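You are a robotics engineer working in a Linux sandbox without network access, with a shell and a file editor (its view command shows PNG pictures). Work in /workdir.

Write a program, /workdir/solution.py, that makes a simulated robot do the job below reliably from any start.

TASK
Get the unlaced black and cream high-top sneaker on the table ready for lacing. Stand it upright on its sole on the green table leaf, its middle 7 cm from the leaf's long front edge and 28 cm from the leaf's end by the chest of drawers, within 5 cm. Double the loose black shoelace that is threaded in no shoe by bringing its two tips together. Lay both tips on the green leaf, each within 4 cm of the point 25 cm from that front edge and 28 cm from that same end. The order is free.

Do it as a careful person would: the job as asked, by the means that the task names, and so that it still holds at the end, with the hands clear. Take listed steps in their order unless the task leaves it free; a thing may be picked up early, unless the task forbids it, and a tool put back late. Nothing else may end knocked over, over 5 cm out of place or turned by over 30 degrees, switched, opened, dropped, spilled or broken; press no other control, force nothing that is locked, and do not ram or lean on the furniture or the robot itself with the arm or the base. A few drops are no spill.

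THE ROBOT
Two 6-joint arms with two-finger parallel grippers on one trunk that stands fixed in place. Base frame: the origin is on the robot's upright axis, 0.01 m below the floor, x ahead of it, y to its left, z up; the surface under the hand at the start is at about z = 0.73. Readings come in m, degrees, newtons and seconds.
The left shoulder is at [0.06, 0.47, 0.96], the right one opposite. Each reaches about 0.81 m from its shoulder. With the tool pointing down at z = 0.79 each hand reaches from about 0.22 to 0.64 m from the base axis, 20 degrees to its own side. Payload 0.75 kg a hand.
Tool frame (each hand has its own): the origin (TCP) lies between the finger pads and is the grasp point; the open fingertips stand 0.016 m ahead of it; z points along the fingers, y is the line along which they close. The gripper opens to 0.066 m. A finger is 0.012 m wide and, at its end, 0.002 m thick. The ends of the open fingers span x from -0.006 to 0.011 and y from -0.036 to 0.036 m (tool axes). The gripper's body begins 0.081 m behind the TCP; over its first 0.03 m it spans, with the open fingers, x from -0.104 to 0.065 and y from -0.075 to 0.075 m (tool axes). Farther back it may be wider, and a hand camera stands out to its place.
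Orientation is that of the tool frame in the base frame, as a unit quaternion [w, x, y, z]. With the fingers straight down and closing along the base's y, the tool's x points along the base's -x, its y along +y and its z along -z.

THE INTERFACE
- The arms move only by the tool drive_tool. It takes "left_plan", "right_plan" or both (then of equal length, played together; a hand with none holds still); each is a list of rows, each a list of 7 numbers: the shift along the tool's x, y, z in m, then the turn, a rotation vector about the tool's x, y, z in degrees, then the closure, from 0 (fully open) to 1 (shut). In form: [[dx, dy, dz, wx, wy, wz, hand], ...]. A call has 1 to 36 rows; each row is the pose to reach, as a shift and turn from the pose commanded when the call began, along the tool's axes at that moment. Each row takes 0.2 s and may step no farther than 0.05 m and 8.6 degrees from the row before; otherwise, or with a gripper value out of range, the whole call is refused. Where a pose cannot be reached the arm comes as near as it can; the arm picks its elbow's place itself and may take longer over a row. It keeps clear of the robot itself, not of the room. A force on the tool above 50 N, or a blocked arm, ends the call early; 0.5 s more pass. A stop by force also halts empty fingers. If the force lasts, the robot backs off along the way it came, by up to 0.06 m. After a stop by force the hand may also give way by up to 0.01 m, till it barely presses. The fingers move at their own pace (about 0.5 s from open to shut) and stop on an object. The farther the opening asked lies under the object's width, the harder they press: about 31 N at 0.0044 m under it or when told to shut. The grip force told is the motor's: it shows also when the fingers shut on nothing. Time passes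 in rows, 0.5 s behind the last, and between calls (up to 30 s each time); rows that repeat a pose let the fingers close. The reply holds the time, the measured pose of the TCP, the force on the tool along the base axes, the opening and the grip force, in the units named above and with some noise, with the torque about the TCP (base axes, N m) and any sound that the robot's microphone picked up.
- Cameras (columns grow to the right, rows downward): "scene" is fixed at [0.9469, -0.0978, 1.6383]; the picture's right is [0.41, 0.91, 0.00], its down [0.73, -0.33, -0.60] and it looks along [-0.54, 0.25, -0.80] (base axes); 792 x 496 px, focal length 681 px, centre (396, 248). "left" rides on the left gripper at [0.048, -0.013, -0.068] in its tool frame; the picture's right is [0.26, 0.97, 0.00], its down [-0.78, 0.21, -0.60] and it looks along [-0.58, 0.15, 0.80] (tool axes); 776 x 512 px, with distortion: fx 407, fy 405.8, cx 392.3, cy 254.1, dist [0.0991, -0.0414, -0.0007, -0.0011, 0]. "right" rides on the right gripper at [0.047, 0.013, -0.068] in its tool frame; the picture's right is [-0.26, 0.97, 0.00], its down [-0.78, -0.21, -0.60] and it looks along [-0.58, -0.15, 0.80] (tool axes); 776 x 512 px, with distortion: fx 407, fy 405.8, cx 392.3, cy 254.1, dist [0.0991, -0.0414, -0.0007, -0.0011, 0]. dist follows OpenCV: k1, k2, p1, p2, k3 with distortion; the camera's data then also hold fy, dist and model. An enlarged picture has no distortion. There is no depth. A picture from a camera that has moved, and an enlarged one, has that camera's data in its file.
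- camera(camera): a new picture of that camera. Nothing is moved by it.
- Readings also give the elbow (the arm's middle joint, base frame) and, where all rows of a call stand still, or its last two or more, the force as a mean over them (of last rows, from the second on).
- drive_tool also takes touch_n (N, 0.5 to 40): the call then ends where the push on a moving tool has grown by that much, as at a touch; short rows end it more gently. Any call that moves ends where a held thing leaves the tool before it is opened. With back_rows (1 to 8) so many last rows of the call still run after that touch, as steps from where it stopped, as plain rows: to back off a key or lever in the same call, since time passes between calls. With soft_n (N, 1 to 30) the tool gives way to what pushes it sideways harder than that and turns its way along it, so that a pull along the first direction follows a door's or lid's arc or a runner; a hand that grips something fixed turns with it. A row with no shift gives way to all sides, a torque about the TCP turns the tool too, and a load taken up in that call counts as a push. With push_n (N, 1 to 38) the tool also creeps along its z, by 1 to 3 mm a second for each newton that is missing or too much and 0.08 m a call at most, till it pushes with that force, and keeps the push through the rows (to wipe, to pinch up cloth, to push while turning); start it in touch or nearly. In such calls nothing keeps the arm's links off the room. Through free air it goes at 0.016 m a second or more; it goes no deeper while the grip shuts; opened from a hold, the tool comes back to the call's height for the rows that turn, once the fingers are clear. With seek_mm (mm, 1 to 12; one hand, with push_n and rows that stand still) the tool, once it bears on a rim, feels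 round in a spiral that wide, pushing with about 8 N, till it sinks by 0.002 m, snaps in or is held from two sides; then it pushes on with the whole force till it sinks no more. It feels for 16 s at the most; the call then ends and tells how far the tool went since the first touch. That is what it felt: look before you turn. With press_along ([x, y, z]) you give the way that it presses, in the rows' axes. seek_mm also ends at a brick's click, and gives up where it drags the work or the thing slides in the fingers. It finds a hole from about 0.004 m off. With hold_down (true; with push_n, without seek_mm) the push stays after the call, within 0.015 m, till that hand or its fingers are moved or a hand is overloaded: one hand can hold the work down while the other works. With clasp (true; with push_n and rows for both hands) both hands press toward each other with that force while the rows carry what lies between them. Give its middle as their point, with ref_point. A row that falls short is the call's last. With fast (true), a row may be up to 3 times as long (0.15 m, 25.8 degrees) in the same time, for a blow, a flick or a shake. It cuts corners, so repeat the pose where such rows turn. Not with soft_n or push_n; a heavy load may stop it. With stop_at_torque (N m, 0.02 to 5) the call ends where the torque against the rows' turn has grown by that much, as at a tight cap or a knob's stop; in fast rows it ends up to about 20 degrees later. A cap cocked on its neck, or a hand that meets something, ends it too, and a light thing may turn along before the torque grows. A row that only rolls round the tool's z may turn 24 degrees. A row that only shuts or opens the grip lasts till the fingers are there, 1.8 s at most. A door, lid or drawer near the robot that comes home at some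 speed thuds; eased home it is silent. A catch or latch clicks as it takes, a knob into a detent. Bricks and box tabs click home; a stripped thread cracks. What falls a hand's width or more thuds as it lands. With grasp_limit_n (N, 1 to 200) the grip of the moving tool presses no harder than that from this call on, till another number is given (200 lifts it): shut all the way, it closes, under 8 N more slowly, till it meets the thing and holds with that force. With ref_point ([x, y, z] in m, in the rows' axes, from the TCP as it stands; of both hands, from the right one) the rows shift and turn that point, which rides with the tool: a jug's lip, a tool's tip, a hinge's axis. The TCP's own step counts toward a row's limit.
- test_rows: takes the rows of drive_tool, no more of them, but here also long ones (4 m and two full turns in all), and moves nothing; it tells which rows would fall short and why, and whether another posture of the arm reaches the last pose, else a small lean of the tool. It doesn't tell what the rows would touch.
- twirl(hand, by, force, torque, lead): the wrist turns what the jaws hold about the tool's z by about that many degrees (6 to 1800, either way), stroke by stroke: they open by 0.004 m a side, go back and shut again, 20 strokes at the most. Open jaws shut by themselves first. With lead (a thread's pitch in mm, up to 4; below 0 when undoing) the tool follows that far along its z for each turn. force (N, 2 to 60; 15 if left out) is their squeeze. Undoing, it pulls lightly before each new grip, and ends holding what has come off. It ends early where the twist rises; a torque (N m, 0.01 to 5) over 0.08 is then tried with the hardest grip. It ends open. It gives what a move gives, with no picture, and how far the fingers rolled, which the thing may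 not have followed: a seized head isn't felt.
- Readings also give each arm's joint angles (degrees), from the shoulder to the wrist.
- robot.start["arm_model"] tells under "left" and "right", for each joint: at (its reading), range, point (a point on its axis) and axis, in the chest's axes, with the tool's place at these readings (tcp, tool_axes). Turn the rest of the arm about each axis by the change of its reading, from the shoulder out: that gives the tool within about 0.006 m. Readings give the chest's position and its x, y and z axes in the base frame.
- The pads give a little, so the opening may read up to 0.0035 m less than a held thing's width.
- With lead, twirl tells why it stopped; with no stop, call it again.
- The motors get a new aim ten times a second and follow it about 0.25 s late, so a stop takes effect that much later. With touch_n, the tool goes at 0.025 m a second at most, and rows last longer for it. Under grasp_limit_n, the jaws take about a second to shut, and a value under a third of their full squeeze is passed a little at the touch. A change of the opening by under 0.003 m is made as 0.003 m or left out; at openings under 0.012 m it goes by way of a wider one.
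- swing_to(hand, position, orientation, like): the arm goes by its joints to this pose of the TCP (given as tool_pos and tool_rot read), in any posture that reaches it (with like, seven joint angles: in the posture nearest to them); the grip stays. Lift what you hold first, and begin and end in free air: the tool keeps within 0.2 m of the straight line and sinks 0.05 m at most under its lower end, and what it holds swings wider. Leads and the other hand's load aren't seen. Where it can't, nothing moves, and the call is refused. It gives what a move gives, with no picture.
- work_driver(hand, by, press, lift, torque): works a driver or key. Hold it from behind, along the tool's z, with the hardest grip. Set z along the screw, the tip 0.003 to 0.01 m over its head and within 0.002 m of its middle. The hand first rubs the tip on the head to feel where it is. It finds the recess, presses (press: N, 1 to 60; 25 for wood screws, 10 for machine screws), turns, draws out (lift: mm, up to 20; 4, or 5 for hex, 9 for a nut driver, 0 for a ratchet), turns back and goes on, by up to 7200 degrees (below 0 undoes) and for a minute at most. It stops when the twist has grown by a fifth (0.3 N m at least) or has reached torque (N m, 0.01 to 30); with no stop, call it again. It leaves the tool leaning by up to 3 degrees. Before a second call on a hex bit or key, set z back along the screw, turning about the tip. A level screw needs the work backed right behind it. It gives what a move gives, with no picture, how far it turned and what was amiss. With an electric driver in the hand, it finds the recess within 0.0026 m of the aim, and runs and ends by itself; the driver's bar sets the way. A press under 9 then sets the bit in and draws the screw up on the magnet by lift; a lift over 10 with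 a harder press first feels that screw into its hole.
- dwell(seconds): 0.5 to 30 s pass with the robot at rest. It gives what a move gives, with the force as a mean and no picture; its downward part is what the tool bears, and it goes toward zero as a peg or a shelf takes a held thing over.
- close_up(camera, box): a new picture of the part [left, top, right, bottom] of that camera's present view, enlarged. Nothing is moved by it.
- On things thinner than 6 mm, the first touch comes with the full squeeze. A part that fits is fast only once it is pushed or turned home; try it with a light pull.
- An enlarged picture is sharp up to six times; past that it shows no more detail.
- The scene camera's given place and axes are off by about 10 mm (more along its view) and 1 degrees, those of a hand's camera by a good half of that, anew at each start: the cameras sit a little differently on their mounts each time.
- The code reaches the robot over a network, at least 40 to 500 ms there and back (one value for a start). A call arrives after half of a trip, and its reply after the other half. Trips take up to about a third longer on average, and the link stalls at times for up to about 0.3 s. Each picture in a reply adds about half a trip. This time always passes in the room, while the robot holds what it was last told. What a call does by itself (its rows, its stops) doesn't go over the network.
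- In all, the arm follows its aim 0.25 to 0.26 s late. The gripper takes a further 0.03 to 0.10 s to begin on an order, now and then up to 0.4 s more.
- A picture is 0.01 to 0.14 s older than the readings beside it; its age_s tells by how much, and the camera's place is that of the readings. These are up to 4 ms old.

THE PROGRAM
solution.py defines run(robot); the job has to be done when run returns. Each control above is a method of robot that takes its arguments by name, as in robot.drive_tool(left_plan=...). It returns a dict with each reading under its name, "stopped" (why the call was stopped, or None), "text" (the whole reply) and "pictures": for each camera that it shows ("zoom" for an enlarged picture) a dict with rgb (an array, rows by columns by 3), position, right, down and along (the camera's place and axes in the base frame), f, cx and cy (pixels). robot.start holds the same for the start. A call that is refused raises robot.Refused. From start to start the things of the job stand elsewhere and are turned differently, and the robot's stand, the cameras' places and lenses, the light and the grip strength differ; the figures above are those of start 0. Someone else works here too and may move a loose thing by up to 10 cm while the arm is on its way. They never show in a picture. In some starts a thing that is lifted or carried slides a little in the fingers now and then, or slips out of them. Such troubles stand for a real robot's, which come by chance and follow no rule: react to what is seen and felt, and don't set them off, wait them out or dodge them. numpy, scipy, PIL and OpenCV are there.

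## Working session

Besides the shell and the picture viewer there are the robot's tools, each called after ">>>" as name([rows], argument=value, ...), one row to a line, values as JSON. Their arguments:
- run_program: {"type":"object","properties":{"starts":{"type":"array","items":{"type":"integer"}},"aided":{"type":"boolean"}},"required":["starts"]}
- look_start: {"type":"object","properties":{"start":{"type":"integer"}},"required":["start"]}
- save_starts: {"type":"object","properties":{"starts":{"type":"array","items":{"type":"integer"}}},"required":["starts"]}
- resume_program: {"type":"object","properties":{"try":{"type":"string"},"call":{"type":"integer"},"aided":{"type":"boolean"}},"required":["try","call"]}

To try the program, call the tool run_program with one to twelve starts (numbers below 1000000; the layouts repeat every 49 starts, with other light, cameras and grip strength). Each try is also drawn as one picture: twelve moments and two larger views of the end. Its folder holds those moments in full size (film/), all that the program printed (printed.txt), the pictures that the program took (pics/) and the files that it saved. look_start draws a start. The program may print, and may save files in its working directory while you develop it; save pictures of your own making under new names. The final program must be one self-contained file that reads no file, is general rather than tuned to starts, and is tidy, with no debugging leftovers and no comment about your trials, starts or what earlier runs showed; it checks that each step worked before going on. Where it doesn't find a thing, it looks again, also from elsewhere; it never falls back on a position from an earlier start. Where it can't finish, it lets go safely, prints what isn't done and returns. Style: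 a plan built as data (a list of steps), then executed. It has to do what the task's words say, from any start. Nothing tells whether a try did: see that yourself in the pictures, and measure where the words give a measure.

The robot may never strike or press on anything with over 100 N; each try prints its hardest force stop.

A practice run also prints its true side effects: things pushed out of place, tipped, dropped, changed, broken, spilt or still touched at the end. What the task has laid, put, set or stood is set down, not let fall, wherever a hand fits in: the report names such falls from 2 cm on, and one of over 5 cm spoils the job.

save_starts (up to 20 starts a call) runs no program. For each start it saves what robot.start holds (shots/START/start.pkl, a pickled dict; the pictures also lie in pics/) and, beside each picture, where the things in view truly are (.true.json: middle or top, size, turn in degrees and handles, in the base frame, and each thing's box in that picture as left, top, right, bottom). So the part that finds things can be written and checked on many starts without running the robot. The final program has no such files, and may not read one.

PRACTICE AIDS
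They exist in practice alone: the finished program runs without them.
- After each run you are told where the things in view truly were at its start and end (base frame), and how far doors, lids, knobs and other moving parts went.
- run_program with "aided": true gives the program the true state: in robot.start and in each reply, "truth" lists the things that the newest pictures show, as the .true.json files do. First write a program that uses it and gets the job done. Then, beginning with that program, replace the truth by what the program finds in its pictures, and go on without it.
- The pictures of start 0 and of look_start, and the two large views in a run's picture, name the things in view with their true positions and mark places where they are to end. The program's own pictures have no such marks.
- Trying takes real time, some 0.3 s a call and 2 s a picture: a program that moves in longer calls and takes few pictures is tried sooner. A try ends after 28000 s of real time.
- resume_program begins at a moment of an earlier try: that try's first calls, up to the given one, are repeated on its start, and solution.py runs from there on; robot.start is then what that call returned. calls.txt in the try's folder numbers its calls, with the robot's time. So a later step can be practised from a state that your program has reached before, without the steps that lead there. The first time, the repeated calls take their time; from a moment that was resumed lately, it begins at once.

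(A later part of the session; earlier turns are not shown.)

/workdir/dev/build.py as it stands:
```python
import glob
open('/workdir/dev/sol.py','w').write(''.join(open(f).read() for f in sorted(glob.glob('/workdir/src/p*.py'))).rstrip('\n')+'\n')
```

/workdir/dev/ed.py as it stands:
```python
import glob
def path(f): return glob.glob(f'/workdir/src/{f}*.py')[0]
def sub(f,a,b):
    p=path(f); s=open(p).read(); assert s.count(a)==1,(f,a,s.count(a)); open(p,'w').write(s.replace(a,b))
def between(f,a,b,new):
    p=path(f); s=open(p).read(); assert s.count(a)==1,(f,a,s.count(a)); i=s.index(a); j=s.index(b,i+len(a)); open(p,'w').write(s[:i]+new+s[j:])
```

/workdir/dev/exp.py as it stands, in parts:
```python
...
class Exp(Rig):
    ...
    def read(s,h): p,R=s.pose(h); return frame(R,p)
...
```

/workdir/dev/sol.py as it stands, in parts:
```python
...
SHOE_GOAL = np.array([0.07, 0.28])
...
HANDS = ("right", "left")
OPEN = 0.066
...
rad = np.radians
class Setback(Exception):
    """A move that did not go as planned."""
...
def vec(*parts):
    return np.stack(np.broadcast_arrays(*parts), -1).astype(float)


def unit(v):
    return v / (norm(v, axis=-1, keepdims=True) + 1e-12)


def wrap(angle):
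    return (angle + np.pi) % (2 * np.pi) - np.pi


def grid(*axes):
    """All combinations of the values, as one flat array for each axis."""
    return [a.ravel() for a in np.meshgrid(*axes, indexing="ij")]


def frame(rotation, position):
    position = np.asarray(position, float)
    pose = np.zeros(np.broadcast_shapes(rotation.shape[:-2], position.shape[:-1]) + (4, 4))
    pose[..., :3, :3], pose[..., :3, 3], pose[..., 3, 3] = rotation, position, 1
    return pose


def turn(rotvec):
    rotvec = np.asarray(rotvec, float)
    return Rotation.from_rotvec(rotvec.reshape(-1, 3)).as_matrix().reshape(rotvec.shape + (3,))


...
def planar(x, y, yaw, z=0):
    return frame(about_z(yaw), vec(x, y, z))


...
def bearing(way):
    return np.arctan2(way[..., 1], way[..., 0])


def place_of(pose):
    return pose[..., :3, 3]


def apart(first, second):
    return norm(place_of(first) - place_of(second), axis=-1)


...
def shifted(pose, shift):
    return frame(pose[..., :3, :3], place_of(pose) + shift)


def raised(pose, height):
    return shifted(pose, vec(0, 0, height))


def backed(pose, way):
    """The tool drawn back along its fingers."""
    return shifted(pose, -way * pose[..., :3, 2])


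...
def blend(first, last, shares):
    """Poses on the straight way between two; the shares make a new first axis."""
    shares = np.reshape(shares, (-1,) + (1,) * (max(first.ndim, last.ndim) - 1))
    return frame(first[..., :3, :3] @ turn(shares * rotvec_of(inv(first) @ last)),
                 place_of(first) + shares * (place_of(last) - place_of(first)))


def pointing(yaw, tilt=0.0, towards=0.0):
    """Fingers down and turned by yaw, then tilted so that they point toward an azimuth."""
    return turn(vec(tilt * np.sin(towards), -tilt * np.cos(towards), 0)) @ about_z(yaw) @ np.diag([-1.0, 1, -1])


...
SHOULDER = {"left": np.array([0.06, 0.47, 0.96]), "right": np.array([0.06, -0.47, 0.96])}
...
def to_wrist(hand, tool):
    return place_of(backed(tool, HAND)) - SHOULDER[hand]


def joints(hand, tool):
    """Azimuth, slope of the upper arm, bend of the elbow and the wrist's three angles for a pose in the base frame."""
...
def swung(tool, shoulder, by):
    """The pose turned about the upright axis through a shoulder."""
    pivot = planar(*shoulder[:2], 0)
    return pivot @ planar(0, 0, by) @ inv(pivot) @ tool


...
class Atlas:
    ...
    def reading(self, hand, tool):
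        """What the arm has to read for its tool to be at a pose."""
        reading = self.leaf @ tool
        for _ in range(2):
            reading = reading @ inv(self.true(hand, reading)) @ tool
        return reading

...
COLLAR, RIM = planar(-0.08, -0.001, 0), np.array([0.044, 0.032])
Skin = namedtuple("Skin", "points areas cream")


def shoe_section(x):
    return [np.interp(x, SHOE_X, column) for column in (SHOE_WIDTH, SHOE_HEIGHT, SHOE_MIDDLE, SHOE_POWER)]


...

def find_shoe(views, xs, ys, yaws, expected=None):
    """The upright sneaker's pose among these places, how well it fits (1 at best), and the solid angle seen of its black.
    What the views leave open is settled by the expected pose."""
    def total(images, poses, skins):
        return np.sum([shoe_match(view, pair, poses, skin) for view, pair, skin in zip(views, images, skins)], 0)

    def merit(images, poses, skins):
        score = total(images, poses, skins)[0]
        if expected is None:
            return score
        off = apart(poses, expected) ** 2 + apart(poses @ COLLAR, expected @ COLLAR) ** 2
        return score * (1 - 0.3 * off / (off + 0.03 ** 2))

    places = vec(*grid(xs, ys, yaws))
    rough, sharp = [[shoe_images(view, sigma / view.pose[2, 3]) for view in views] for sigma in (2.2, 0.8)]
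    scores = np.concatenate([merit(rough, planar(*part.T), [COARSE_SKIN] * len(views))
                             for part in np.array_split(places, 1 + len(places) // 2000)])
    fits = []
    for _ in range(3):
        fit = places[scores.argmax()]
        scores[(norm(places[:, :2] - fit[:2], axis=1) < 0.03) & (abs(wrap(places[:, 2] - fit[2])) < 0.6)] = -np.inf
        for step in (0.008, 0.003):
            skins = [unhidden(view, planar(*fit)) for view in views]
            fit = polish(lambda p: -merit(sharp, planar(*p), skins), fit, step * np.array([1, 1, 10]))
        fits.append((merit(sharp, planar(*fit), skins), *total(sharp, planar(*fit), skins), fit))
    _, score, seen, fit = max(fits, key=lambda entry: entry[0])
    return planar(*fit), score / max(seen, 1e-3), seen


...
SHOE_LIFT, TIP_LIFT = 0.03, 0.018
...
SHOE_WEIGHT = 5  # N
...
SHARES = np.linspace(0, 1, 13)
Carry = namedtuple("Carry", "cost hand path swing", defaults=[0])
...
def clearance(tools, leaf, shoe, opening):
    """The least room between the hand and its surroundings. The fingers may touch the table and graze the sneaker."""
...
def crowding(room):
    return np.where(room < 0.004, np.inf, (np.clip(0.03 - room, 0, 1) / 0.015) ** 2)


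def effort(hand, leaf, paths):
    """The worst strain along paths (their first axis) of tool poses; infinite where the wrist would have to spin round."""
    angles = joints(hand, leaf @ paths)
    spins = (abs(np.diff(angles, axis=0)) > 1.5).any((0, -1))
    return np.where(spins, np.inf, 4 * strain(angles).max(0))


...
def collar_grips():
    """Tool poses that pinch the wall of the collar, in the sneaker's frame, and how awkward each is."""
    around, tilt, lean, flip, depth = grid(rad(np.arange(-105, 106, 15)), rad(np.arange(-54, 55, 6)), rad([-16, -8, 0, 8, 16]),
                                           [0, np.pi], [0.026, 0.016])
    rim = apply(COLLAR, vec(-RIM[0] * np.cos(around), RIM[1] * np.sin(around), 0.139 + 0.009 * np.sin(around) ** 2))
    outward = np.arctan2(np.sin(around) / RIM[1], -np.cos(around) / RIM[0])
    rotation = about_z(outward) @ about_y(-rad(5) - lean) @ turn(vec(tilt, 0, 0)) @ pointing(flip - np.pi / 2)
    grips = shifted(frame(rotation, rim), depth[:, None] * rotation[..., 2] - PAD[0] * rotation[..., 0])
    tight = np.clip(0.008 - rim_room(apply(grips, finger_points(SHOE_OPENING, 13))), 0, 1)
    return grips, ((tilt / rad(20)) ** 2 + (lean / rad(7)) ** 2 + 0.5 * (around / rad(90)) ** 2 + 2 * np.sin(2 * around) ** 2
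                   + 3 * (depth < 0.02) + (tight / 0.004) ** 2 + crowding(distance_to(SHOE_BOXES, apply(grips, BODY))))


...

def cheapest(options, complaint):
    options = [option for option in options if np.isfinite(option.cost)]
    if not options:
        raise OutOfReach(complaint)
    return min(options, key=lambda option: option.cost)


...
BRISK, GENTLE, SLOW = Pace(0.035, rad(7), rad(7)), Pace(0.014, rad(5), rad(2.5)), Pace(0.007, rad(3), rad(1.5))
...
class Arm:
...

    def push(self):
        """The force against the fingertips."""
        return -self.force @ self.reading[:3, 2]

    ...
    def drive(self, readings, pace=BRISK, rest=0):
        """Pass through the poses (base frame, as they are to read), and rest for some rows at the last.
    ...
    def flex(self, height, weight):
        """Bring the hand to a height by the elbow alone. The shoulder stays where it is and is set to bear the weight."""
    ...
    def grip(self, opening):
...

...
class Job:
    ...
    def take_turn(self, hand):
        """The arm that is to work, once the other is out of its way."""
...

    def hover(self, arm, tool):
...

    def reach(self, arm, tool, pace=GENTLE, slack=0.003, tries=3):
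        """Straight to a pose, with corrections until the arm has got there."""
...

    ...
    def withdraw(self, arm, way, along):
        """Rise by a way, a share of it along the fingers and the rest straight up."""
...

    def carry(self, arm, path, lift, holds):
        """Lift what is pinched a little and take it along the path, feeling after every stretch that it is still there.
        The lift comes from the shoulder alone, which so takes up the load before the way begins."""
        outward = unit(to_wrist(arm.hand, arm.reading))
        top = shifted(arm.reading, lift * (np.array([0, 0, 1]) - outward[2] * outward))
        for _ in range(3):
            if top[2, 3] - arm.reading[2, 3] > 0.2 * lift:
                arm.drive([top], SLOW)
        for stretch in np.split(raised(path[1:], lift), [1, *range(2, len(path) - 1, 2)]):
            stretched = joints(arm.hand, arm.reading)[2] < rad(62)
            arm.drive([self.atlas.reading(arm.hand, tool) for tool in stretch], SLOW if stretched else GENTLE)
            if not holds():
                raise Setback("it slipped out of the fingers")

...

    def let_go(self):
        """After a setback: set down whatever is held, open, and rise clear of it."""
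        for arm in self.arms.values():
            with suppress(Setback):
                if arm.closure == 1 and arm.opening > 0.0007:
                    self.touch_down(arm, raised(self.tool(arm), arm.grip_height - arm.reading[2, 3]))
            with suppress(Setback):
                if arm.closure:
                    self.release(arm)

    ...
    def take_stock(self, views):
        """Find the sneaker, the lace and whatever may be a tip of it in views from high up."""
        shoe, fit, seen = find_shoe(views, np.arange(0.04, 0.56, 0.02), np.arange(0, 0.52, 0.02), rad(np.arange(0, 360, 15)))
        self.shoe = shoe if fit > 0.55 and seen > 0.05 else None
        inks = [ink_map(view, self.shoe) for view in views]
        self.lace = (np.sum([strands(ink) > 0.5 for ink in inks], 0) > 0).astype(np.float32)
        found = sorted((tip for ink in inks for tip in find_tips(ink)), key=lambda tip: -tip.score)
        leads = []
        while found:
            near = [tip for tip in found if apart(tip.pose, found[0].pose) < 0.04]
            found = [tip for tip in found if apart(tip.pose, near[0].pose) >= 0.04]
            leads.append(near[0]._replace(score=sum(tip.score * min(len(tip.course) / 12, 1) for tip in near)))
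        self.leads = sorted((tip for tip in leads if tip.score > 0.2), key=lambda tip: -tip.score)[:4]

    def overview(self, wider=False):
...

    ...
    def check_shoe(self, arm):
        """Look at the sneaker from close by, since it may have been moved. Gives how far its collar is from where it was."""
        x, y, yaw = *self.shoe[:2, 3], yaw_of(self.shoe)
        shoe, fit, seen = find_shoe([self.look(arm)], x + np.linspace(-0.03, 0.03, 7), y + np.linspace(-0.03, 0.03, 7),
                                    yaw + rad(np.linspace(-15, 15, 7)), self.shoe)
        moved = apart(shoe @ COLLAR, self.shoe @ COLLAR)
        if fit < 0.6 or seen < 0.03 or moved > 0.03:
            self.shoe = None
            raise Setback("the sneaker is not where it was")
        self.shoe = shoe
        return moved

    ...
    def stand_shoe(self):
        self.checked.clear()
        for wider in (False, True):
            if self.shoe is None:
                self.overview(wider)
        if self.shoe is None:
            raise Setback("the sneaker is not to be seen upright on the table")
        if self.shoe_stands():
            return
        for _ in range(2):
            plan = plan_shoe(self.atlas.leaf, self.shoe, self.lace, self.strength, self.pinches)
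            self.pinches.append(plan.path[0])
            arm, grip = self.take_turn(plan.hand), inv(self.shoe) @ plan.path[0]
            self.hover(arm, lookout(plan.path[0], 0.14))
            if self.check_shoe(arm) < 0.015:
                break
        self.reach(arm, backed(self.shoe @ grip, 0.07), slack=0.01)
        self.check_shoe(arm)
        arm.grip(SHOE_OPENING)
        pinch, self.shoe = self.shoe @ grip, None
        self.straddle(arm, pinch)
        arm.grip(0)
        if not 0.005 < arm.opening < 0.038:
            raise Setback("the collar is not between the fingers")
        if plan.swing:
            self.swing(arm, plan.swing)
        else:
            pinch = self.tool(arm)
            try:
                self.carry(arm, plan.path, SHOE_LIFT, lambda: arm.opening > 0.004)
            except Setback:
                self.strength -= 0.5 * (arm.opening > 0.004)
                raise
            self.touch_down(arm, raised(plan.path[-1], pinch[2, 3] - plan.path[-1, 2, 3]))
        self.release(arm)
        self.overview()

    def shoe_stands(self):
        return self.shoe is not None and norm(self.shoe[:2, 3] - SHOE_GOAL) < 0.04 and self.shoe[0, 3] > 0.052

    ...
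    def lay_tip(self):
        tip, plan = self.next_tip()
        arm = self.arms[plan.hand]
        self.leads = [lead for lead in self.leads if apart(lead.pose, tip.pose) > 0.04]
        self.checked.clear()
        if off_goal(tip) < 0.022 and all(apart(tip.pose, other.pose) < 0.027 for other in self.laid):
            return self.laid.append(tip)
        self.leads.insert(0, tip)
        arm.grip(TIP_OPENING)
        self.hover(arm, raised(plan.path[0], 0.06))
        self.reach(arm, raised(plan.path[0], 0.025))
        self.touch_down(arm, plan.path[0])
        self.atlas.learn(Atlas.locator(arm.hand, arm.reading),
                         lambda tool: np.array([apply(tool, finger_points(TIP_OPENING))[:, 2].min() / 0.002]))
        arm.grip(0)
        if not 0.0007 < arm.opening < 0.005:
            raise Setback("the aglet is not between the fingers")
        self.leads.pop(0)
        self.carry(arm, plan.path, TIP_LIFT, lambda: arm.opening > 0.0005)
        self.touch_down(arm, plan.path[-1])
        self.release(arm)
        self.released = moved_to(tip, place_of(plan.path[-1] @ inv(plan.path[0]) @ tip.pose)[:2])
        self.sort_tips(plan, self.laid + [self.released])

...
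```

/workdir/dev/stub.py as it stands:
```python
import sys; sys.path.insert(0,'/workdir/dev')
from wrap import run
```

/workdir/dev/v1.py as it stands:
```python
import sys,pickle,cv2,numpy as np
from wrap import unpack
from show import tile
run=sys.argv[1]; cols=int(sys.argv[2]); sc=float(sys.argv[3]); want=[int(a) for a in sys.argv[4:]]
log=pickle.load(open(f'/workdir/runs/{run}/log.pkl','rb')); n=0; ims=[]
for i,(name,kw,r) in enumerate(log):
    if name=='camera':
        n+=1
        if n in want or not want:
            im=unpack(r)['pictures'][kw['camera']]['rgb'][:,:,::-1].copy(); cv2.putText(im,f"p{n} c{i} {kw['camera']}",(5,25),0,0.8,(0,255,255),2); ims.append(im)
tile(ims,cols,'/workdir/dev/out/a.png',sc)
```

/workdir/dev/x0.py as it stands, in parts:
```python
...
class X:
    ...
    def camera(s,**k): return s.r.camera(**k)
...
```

```bash
cd /workdir/dev; cat > /tmp/e.py <<'E'
from ed import *
sub('p4','''    around, tilt, lean, flip, depth = grid(rad(np.arange(-105, 106, 15)), rad(np.arange(-54, 55, 6)), rad([-16, -8, 0, 8, 16]),
                                           [0, np.pi], [0.026, 0.016])
''','''    around, tilt, lean, flip, shy = grid(rad(np.arange(-105, 106, 15)), rad(np.arange(-54, 55, 6)), rad([-16, -8, 0, 8, 16]),
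                                         [0, np.pi], [0, 1])
    depth = (0.015 + 0.011 * np.sin(around) ** 2) * (1 - 0.35 * shy)
''')
sub('p4','3 * (depth < 0.02)','3 * shy')
sub('p4','''in the sneaker's frame, and how awkward each is."""''','''in the sneaker's frame, and how awkward each is.
    They go less deep at the heel, where the inner finger would get wedged."""''')
between('p6','    def carry(self, arm, path, lift, holds):','    def let_go(','''    def convey(self, arm, reading, pace, width):
        """One stretch of the way with a thing of some width. If it slides, the hand goes back so as not to drag it over."""
        before = arm.reading
        arm.drive([reading], pace)
        if arm.opening < 0.0005:
            raise Setback("it slipped out of the fingers")
        if abs(arm.opening - width) > 0.0037:
            arm.drive(blend(arm.reading, before, [0.7]), pace)
            raise Setback("it slid in the fingers")

    def carry(self, arm, path, lift):
        """Lift what is pinched a little and take it along the path.
        The lift comes from the shoulder alone, which so takes up the load before the way begins."""
        outward = unit(to_wrist(arm.hand, arm.reading))
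        top = shifted(arm.reading, lift * (np.array([0, 0, 1]) - outward[2] * outward))
        for _ in range(3):
            if top[2, 3] - arm.reading[2, 3] > 0.2 * lift:
                arm.drive([top], SLOW)
        width = arm.opening
        for tool in raised(path[1:], lift):
            stretched = joints(arm.hand, arm.reading)[2] < rad(62)
            self.convey(arm, self.atlas.reading(arm.hand, tool), SLOW if stretched else GENTLE, width)

    def swing(self, arm, by):
        """Lift the sneaker, take it round the shoulder and set it down, with the arm stretched out all the while."""
        arm.flex(arm.grip_height + SHOE_LIFT, SHOE_WEIGHT)
        width = arm.opening
        for share in np.diff(SHARES):
            self.convey(arm, swung(arm.reading, SHOULDER[arm.hand], by * share), GENTLE, width)
        arm.flex(arm.grip_height - 0.003, 0)

''')
sub('p6','self.carry(arm, plan.path, SHOE_LIFT, lambda: arm.opening > 0.004)','self.carry(arm, plan.path, SHOE_LIFT)')
sub('p6','self.carry(arm, plan.path, TIP_LIFT, lambda: arm.opening > 0.0005)','self.carry(arm, plan.path, TIP_LIFT)')
sub('p6','''        width = arm.opening
        for share in np.diff(SHARES):
            self.convey(arm, swung(arm.reading, SHOULDER[arm.hand], by * share), GENTLE, width)
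''','''        width = arm.opening
        for azimuth in arm.azimuth() + by * SHARES[1:]:
            self.convey(arm, swung(arm.reading, SHOULDER[arm.hand], azimuth - arm.azimuth()), GENTLE, width)
''')
sub('p5','''    def push(self):''','''    def azimuth(self):
        return bearing(to_wrist(self.hand, self.reading))

    def push(self):''')
E
PYTHONPATH=. python3 /tmp/e.py; python3 build.py; cp stub.py ../solution.py; python3 v1.py 031_start58821 2 0.7 7 8 9 10
```

```text
(no output)
```

View /workdir/dev/out/a.png

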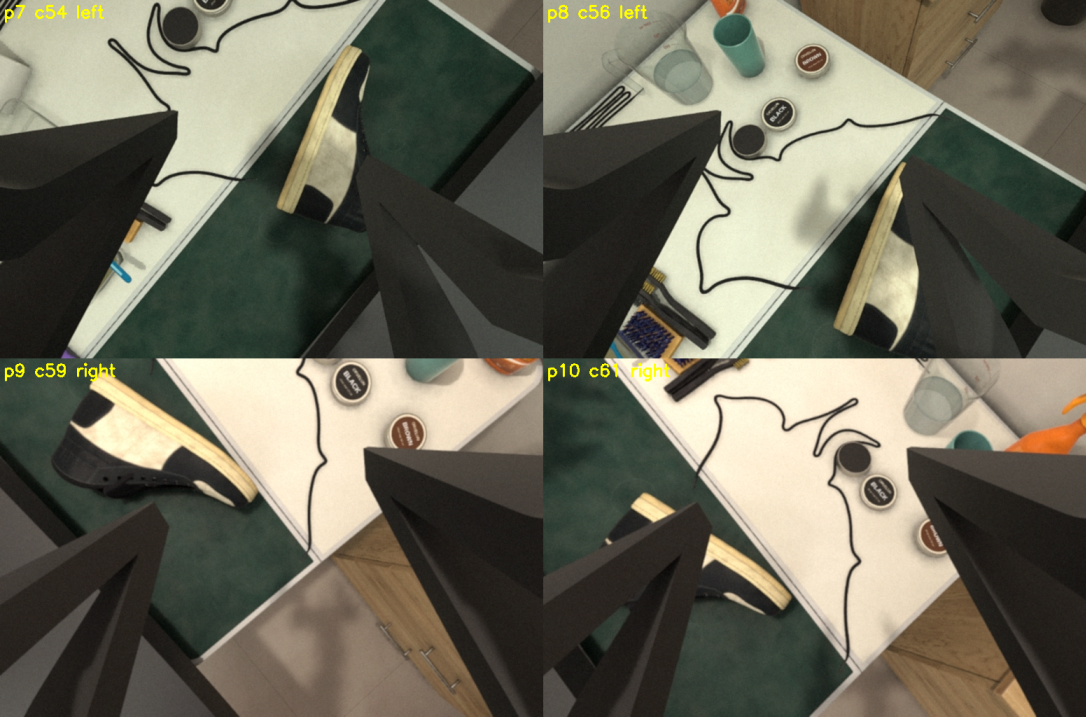

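```bash
cd /workdir/dev; cat > /tmp/e.py <<'E'
from ed import *
sub('p2','''def find_shoe(views, xs, ys, yaws, expected=None):
    """The upright sneaker's pose among these places, how well it fits (1 at best), and the solid angle seen of its black.
    What the views leave open is settled by the expected pose."""
''','''def find_shoe(views, xs, ys, yaws, lie=np.eye(4), expected=None):
    """The sneaker's pose among these places, how well it fits (1 at best), and the solid angle seen of its black.
    What the views leave open is settled by the expected pose."""
    def pose(place):
        return planar(*place.T) @ lie

''')
s=open(path('p2')).read(); i=s.index('    places = vec(*grid(xs, ys, yaws))')
t=s[i:].replace('planar(*part.T)','pose(part)').replace('planar(*fit)','pose(fit)').replace('planar(*p)','pose(p)')
open(path('p2'),'w').write(s[:i]+t)
sub('p2','''Skin = namedtuple(''','''ON_ITS_SIDE = [frame(turn([side * np.pi / 2, 0, 0]), [0, side * 0.075, 0.048]) for side in (-1, 1)]
Skin = namedtuple(''')
sub('p2','''def shoe_section(x):''','''def upright(shoe):
    return shoe[2, 2] > 0.9


def shoe_section(x):''')
sub('p6','''        shoe, fit, seen = find_shoe(views, np.arange(0.04, 0.56, 0.02), np.arange(0, 0.52, 0.02), rad(np.arange(0, 360, 15)))
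''','''        search = partial(find_shoe, views, np.arange(0.04, 0.56, 0.02), np.arange(0, 0.52, 0.02), rad(np.arange(0, 360, 15)))
        shoe, fit, seen = search()
        if fit < 0.65:
            shoe, fit, seen = max((shoe, fit, seen), *map(search, ON_ITS_SIDE), key=lambda found: found[1])
''')
sub('p6','rad(np.linspace(-15, 15, 7)), self.shoe)','rad(np.linspace(-15, 15, 7)), expected=self.shoe)')
sub('p4','''def cheapest(options, complaint):''','''def plan_righting(leaf, shoe):
    """The way of shut fingers that hook into the collar of the toppled sneaker and roll it up over the edge of its sole."""
    side = np.sign(shoe[2, 1])
    edge = planar(0, -side * 0.046, 0)
    shoes = shoe @ edge @ frame(turn(vec(-side * np.pi / 2 * SHARES, 0, 0)), [0, 0, 0]) @ inv(edge)
    hooks = place_of(shoes @ COLLAR @ planar(0, 0, 0, 0.137 - 0.008 * SHARES))
    yaw, tilt, aside, upturn = grid(rad(np.arange(0, 360, 30)), rad([40, 48, 56]), rad([-30, -15, 0, 15, 30]), [0, 0.4, 0.8])
    towards = bearing(-shoe[:3, 2]) + aside
    paths = frame(pointing(towards + yaw, tilt * (1 - np.outer(SHARES, upturn)), towards), hooks[:, None])
    costs = ((tilt - rad(56)) / rad(10)) ** 2 + (aside / rad(15)) ** 2 + 4 * (upturn - 0.8) ** 2
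    costs += crowding(clearance(paths, leaf, None, 0).min(0))
    options = []
    for hand in HANDS:
        total = costs + effort(hand, leaf, np.concatenate([backed(paths[:1], 0.06), paths]))
        options.append(Carry(total.min(), hand, paths[:, total.argmin()]))
    return cheapest(options, "the toppled sneaker is out of reach")


def cheapest(options, complaint):''')
sub('p6','''            raise Setback("the sneaker is not to be seen upright on the table")
        if self.shoe_stands():
            return
        for _ in range(2):''','''            raise Setback("the sneaker is not to be seen on the table")
        if not upright(self.shoe):
            self.right_shoe()
        elif not self.shoe_stands():
            self.move_shoe()

    def right_shoe(self):
        plan = plan_righting(self.atlas.leaf, self.shoe)
        arm = self.take_turn(plan.hand)
        self.hover(arm, backed(plan.path[0], 0.06))
        self.shoe = None
        arm.grip(0)
        for tool in plan.path:
            self.reach(arm, tool, SLOW, slack=0.006, tries=2)
            if apart(self.tool(arm), tool) > 0.015:
                raise Setback("the sneaker does not roll upright")
        self.withdraw(arm, 0.09, 0.65)
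        arm.grip(OPEN)
        self.overview()

    def move_shoe(self):
        for _ in range(2):''')
sub('p6','''        return self.shoe is not None and norm(self.shoe[:2, 3] - SHOE_GOAL) < 0.04 and self.shoe[0, 3] > 0.052''',
'''        shoe = self.shoe
        return shoe is not None and upright(shoe) and norm(shoe[:2, 3] - SHOE_GOAL) < 0.04 and shoe[0, 3] > 0.052''')
E
PYTHONPATH=. python3 /tmp/e.py; python3 build.py; grep -h -B1 "stock" ../runs/031*/diag.txt ../runs/030*/diag.txt | grep -o "fit [0-9.]*" | sort | uniq -c | tr '\n' ';'
cat > x1.py <<'E'
import sys; sys.path.insert(0,'/workdir/dev')
import wrap,sol
class Shim:
    def __init__(s,robot):
        s.r=robot; s.Refused=robot.Refused
        a,b,c=[robot.camera(camera=h) for h in ('left','right','scene')]
        s.start={**c,'pictures':{**a['pictures'],**b['pictures']},'truth':a['truth']+b['truth']+c['truth']}
    def __getattr__(s,n): return getattr(s.r,n)
def run(robot): wrap.run(Shim(robot))
E
cat > ../solution.py <<'E'
import sys; sys.path.insert(0,'/workdir/dev')
from x1 import run
E
```

```text
      1 fit 0.24;      2 fit 0.25;      2 fit 0.30;      1 fit 0.31;      1 fit 0.32;      1 fit 0.33;      1 fit 0.34;      1 fit 0.37;      1 fit 0.38;      1 fit 0.49;      2 fit 0.50;      1 fit 0.68;      1 fit 0.73;      1 fit 0.75;      1 fit 0.76;      6 fit 0.77;      6 fit 0.78;      6 fit 0.79;      8 fit 0.80;     13 fit 0.81;      4 fit 0.82;     11 fit 0.83;     15 fit 0.84;     11 fit 0.85;      3 fit 0.86;      1 fit 0.88;      2 fit 0.89;
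```

>>> resume_program(try="031_start58821", call=56, aided=true)

```text
start 58821: the program crashed; ended at 102 s after 3 calls; force stops 0; side effects: hightop tipped; picture: runs/035_start58821/film.png
truly, at the start (base frame, m): high-top sneaker middle [0.5, 0.032, 0.8], turned -85.0 degrees; table front leaf top [0.308, 0.345, 0.724], turned -91.0 degrees; lace tip middle [0.433, 0.18, 0.726], turned -141.0 degrees; lace tip middle [0.428, -0.236, 0.726], turned -163.0 degrees; left-foot high-top tongue middle [0.5, 0.029, 0.813], turned to -0.6 degrees (shut -14.0, open 5.0); tin lid middle [0.721, -0.182, 0.739], turned -111.0 degrees; shoe wax tin middle [0.721, -0.182, 0.733], turned -111.0 degrees; tin lid middle [0.7, -0.044, 0.73], turned -91.0 degrees; shoelace middle [0.642, 0.087, 0.726]
truly, at the end (base frame, m): high-top sneaker middle [0.329, 0.028, 0.772], turned -74.0 degrees; table front leaf top [0.308, 0.345, 0.724], turned -91.0 degrees; lace tip middle [0.433, 0.18, 0.726], turned -141.0 degrees; lace tip middle [0.428, -0.236, 0.726], turned -163.0 degrees; left-foot high-top tongue middle [0.315, 0.018, 0.773], turned to 2.6 degrees (shut -14.0, open 5.0)
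truly, parts that move: left-foot high-top tongue turns from -14 (shut) to 5 (open) degrees: -0.6 at the start, -2.6 to 2.6 on the way, 2.6 at the end; carton lid turns from 0 (shut) to 150 (open) degrees: -0 at the start, -0 to -0 on the way, -0 at the end
Traceback (most recent call last):
  File "/workdir/dev/x1.py", line 9, in run
    def run(robot): wrap.run(Shim(robot))
                    ~~~~~~~~^^^^^^^^^^^^^
  File "/workdir/dev/wrap.py", line 81, in run
    (main or sol.run)(log)
    ~~~~~~~~~~~~~~~~~^^^^^
  File "/workdir/dev/sol.py", line 1478, in run
    job, tried = Job(robot), Counter()
                 ~~~^^^^^^^
  File "/workdir/dev/sol.py", line 1103, in __init__
    self.arms = {hand: Arm(robot, hand) for hand in HANDS}
                       ~~~^^^^^^^^^^^^^
  File "/workdir/dev/sol.py", line 1010, in __init__
    self.note(robot.start)
    ~~~~~~~~~^^^^^^^^^^^^^
  File "/workdir/dev/sol.py", line 1015, in note
    w, x, y, z = reply[self.hand + "_tool_rot"]
                 ~~~~~^^^^^^^^^^^^^^^^^^^^^^^^^
KeyError: 'right_tool_rot'
```

```bash
cd /workdir; cat solution.py; echo ------; cat dev/x1.py; echo ------; cat dev/stub.py; echo ------; cat dev/wrap.py; wc -l src/*.py
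```

```text
import sys; sys.path.insert(0,'/workdir/dev')
from x1 import run
------
import sys; sys.path.insert(0,'/workdir/dev')
import wrap,sol
class Shim:
    def __init__(s,robot):
        s.r=robot; s.Refused=robot.Refused
        a,b,c=[robot.camera(camera=h) for h in ('left','right','scene')]
        s.start={**c,'pictures':{**a['pictures'],**b['pictures']},'truth':a['truth']+b['truth']+c['truth']}
    def __getattr__(s,n): return getattr(s.r,n)
def run(robot): wrap.run(Shim(robot))
------
import sys; sys.path.insert(0,'/workdir/dev')
from wrap import run
------
import sys,pickle,time,functools,traceback
sys.path.insert(0,'/workdir/dev')
import numpy as np, cv2
import sol
from sol import *
np.set_printoptions(precision=3,suppress=True,linewidth=220)
def pack(r):
    r=dict(r); r.pop('text',None)
    if r.get('pictures'): r['pictures']={k:{**p,'rgb':cv2.imencode('.png',p['rgb'])[1]} for k,p in r['pictures'].items()}
    return r
def unpack(r):
    r=dict(r)
    if r.get('pictures'): r['pictures']={k:{**p,'rgb':cv2.imdecode(p['rgb'],1)} for k,p in r['pictures'].items()}
    return r
class Log:
    def __init__(s,robot,out=None):
        s.r=robot; s.start=robot.start; s.Refused=robot.Refused; s.log=[('start',{},pack(robot.start))]; s.things={}; s.tips=[]; s.last={}; s.out=out or open('diag.txt','w'); s.see(robot.start); s.npic=0; s.views=[]; s.job=None; s.close=0; s.keep=False
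    def see(s,r):
        s.last.update(r)
        if r.get('pictures'):
            s.fresh=r.get('truth') or []
            for t in s.fresh: s.things[t['name']]=t
    def __getattr__(s,name):
        def call(**kw):
            r=getattr(s.r,name)(**kw); s.log.append((name,kw,pack(r))); s.see(r); s.npic+=name=='camera'; return r
        return call
    def say(s,*a): print(f"[{len(s.log)-1} {s.last['time_s']:.0f}s p{s.npic}]",*a,file=s.out,flush=True)
    def leaf(s):
        L=s.things['table front leaf']; a=np.radians(L['yaw']); u=-np.array([np.cos(a),np.sin(a)])
        if u[1]<0: u=-u
        v=np.array([u[1],-u[0]]); o=np.array(L['top'][:2])-u*L['size'][0]/2-v*L['size'][1]/2
        return planar(o[0],o[1],np.arctan2(v[1],v[0]),L['top'][2])
    def true(s,name):
        if 'table front leaf' not in s.things: return []
        return [(inv(s.leaf())@planar(*t['centre'][:2],rad(t['yaw']),t['centre'][2]),t['tilt']) for t in s.fresh if t['name']==name]
def P(T): return 'None' if T is None else f"({T[0,3]*1000:.0f},{T[1,3]*1000:.0f},{T[2,3]*1000:.0f}|{np.degrees(yaw_of(T)):.0f})"
def after(owner,name,f):
    g=getattr(owner,name); g=getattr(g,'orig',g)
    def w(*a,**k):
        try: r=g(*a,**k)
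        except Setback as e: R.say(name,'SETBACK',str(e)[:70]); raise
        f(r,*a,**k); return r
    w.orig=g; setattr(owner,name,w)
def tilt(T): return round(np.degrees(np.arccos(min(1,-T[2,2]))))
def hook(log):
    global R; R=log
    tr=lambda n:' '.join(P(T)+f't{t}' for T,t in R.true(n))
    def looked(v,job,arm): R.job=job; v.rgb=R.last['pictures'][arm.hand]['rgb']; v.n=R.npic; v.hand=arm.hand; v.true_shoe=R.true('high-top sneaker'); v.true_tips=R.true('lace tip'); v.shoe=job.shoe; R.views.append(v) if R.keep else None
    after(Job,'look',looked)
    def stock(r,job,views):
        R.job=job
        R.say('stock shoe',P(job.shoe),'true',tr('high-top sneaker'),'leads',' '.join(P(t.pose)+f'{t.score:.1f}' for t in job.leads),'true',tr('lace tip'))
    after(Job,'take_stock',stock)
    after(sol,'find_shoe',lambda r,*a,**k:R.say('  find_shoe',P(r[0]),f'fit {r[1]:.2f} seen {r[2]:.4f}','true',tr('high-top sneaker')))
    after(sol,'clear_tips',lambda r,*a,**k:R.say('  tips',' '.join(P(t.pose)+f'{t.score:.2f}/{len(t.course)}' for t in r[:5]),'true',tr('lace tip')) if getattr(R,'close',0) else None)
    g=getattr(Job.close_tips,'orig',Job.close_tips)
    def ct(*a,**k):
        R.close=1; r=g(*a,**k); R.close=0; return r
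    ct.orig=g; Job.close_tips=ct
    for n in ('plan_shoe','plan_tip'): after(sol,n,lambda r,*a,n=n,**k:R.say(n,r.hand,f'{r.cost:.1f}',P(r.path[0]),tilt(r.path[0]),'->',P(r.path[-1]),tilt(r.path[-1])))
    after(sol,'goal_for',lambda r,*a:setattr(R,'goal',r.pose))
    after(Job,'sort_tips',lambda r,job,*a,**k:R.say('sorted goal',P(getattr(R,'goal',None)),'laid',*[P(t.pose) for t in job.laid],'leads',*[P(t.pose) for t in job.leads]))
    F=lambda arm:np.array(R.last[arm.hand+'_force']).round()
    after(Job,'touch_down',lambda r,job,arm,tool,*a,**k:R.say('touch',P(job.tool(arm)),'aim',P(tool),F(arm)))
    after(Job,'carry',lambda r,job,arm,*a,**k:R.say('carried',P(job.tool(arm)),arm.opening))
    after(Arm,'grip',lambda r,arm,o,*a,**k:R.say('grip',arm.hand,o,'->',arm.opening,P(R.job.tool(arm)) if R.job else '',F(arm)) if o==0 else None)
    def peek(tag,arm):
        if arm.opening>0.006 and R.things: R.r.camera and R.see(R.r.camera(camera='scene')); R.say('   peek',tag,tr('high-top sneaker'),f'o{arm.opening*1000:.1f}')
    def gripped(r,arm,o,*a,**k):
        if o==0: R.say('grip',arm.hand,arm.opening,P(R.job.tool(arm)),F(arm)); peek('pinch',arm)
    after(Arm,'grip',gripped)
    after(Job,'carry',lambda r,job,arm,*a,**k:(R.say('carried',P(job.tool(arm)),arm.opening),peek('carried',arm)))
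    after(Arm,'flex',lambda r,arm,h,w:(R.say('flex',f'{1000*(arm.reading[2,3]-h):.0f}',F(arm),np.degrees(joints(arm.hand,arm.reading)[2]).round()),peek('flex',arm)))
    def driven(r,arm,readings,pace=None,rest=0):
        print(f"{len(R.log)-1} {arm.hand[0]} err",((place_of(arm.reading)-place_of(readings[-1]))*1000).round(),'F',round(norm(F(arm))),'z',round(1000*R.job.tool(arm)[2,3]) if R.job else '','elb',round(np.degrees(joints(arm.hand,arm.reading)[2])),f'o{arm.opening*1000:.1f}',sys._getframe(2).f_code.co_name,file=R.moves,flush=True)
    R.moves=open('moves.txt','w'); after(Arm,'drive',driven)
    sol.print=lambda *a:(R.say('PRINT',str(a[0])[:110]),print(str(a[0])[:60]))
def run(robot,main=None):
    log=Log(robot); hook(log); t=time.time()
    try:
        (main or sol.run)(log)
        if log.things:
            log.camera(camera='scene'); log.say('END shoe',*[P(T)+f't{t}' for T,t in log.true('high-top sneaker')],'tips',*[P(T) for T,t in log.true('lace tip')],f'real {time.time()-t:.0f} cpu {time.process_time():.0f}')
    finally: pickle.dump(log.log,open('log.pkl','wb'))
class Replay:
    class Refused(Exception): pass
    class End(Exception): pass
    def __init__(s,run):
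        s.log=pickle.load(open(f'/workdir/runs/{run}/log.pkl','rb')); s.start=unpack(s.log[0][2]); s.i=0
    def __getattr__(s,name):
        def call(**kw):
            s.i+=1
            if s.i>=len(s.log) or s.log[s.i][0]!=name: raise Replay.End(f'{s.i} {name}')
            return unpack(s.log[s.i][2])
        return call
  208 src/p0_head.py
  244 src/p1_pics.py
  113 src/p2_things.py
  193 src/p3_lace.py
  238 src/p4_plan.py
   96 src/p5_arm.py
  400 src/p6_job.py
 1492 total
```

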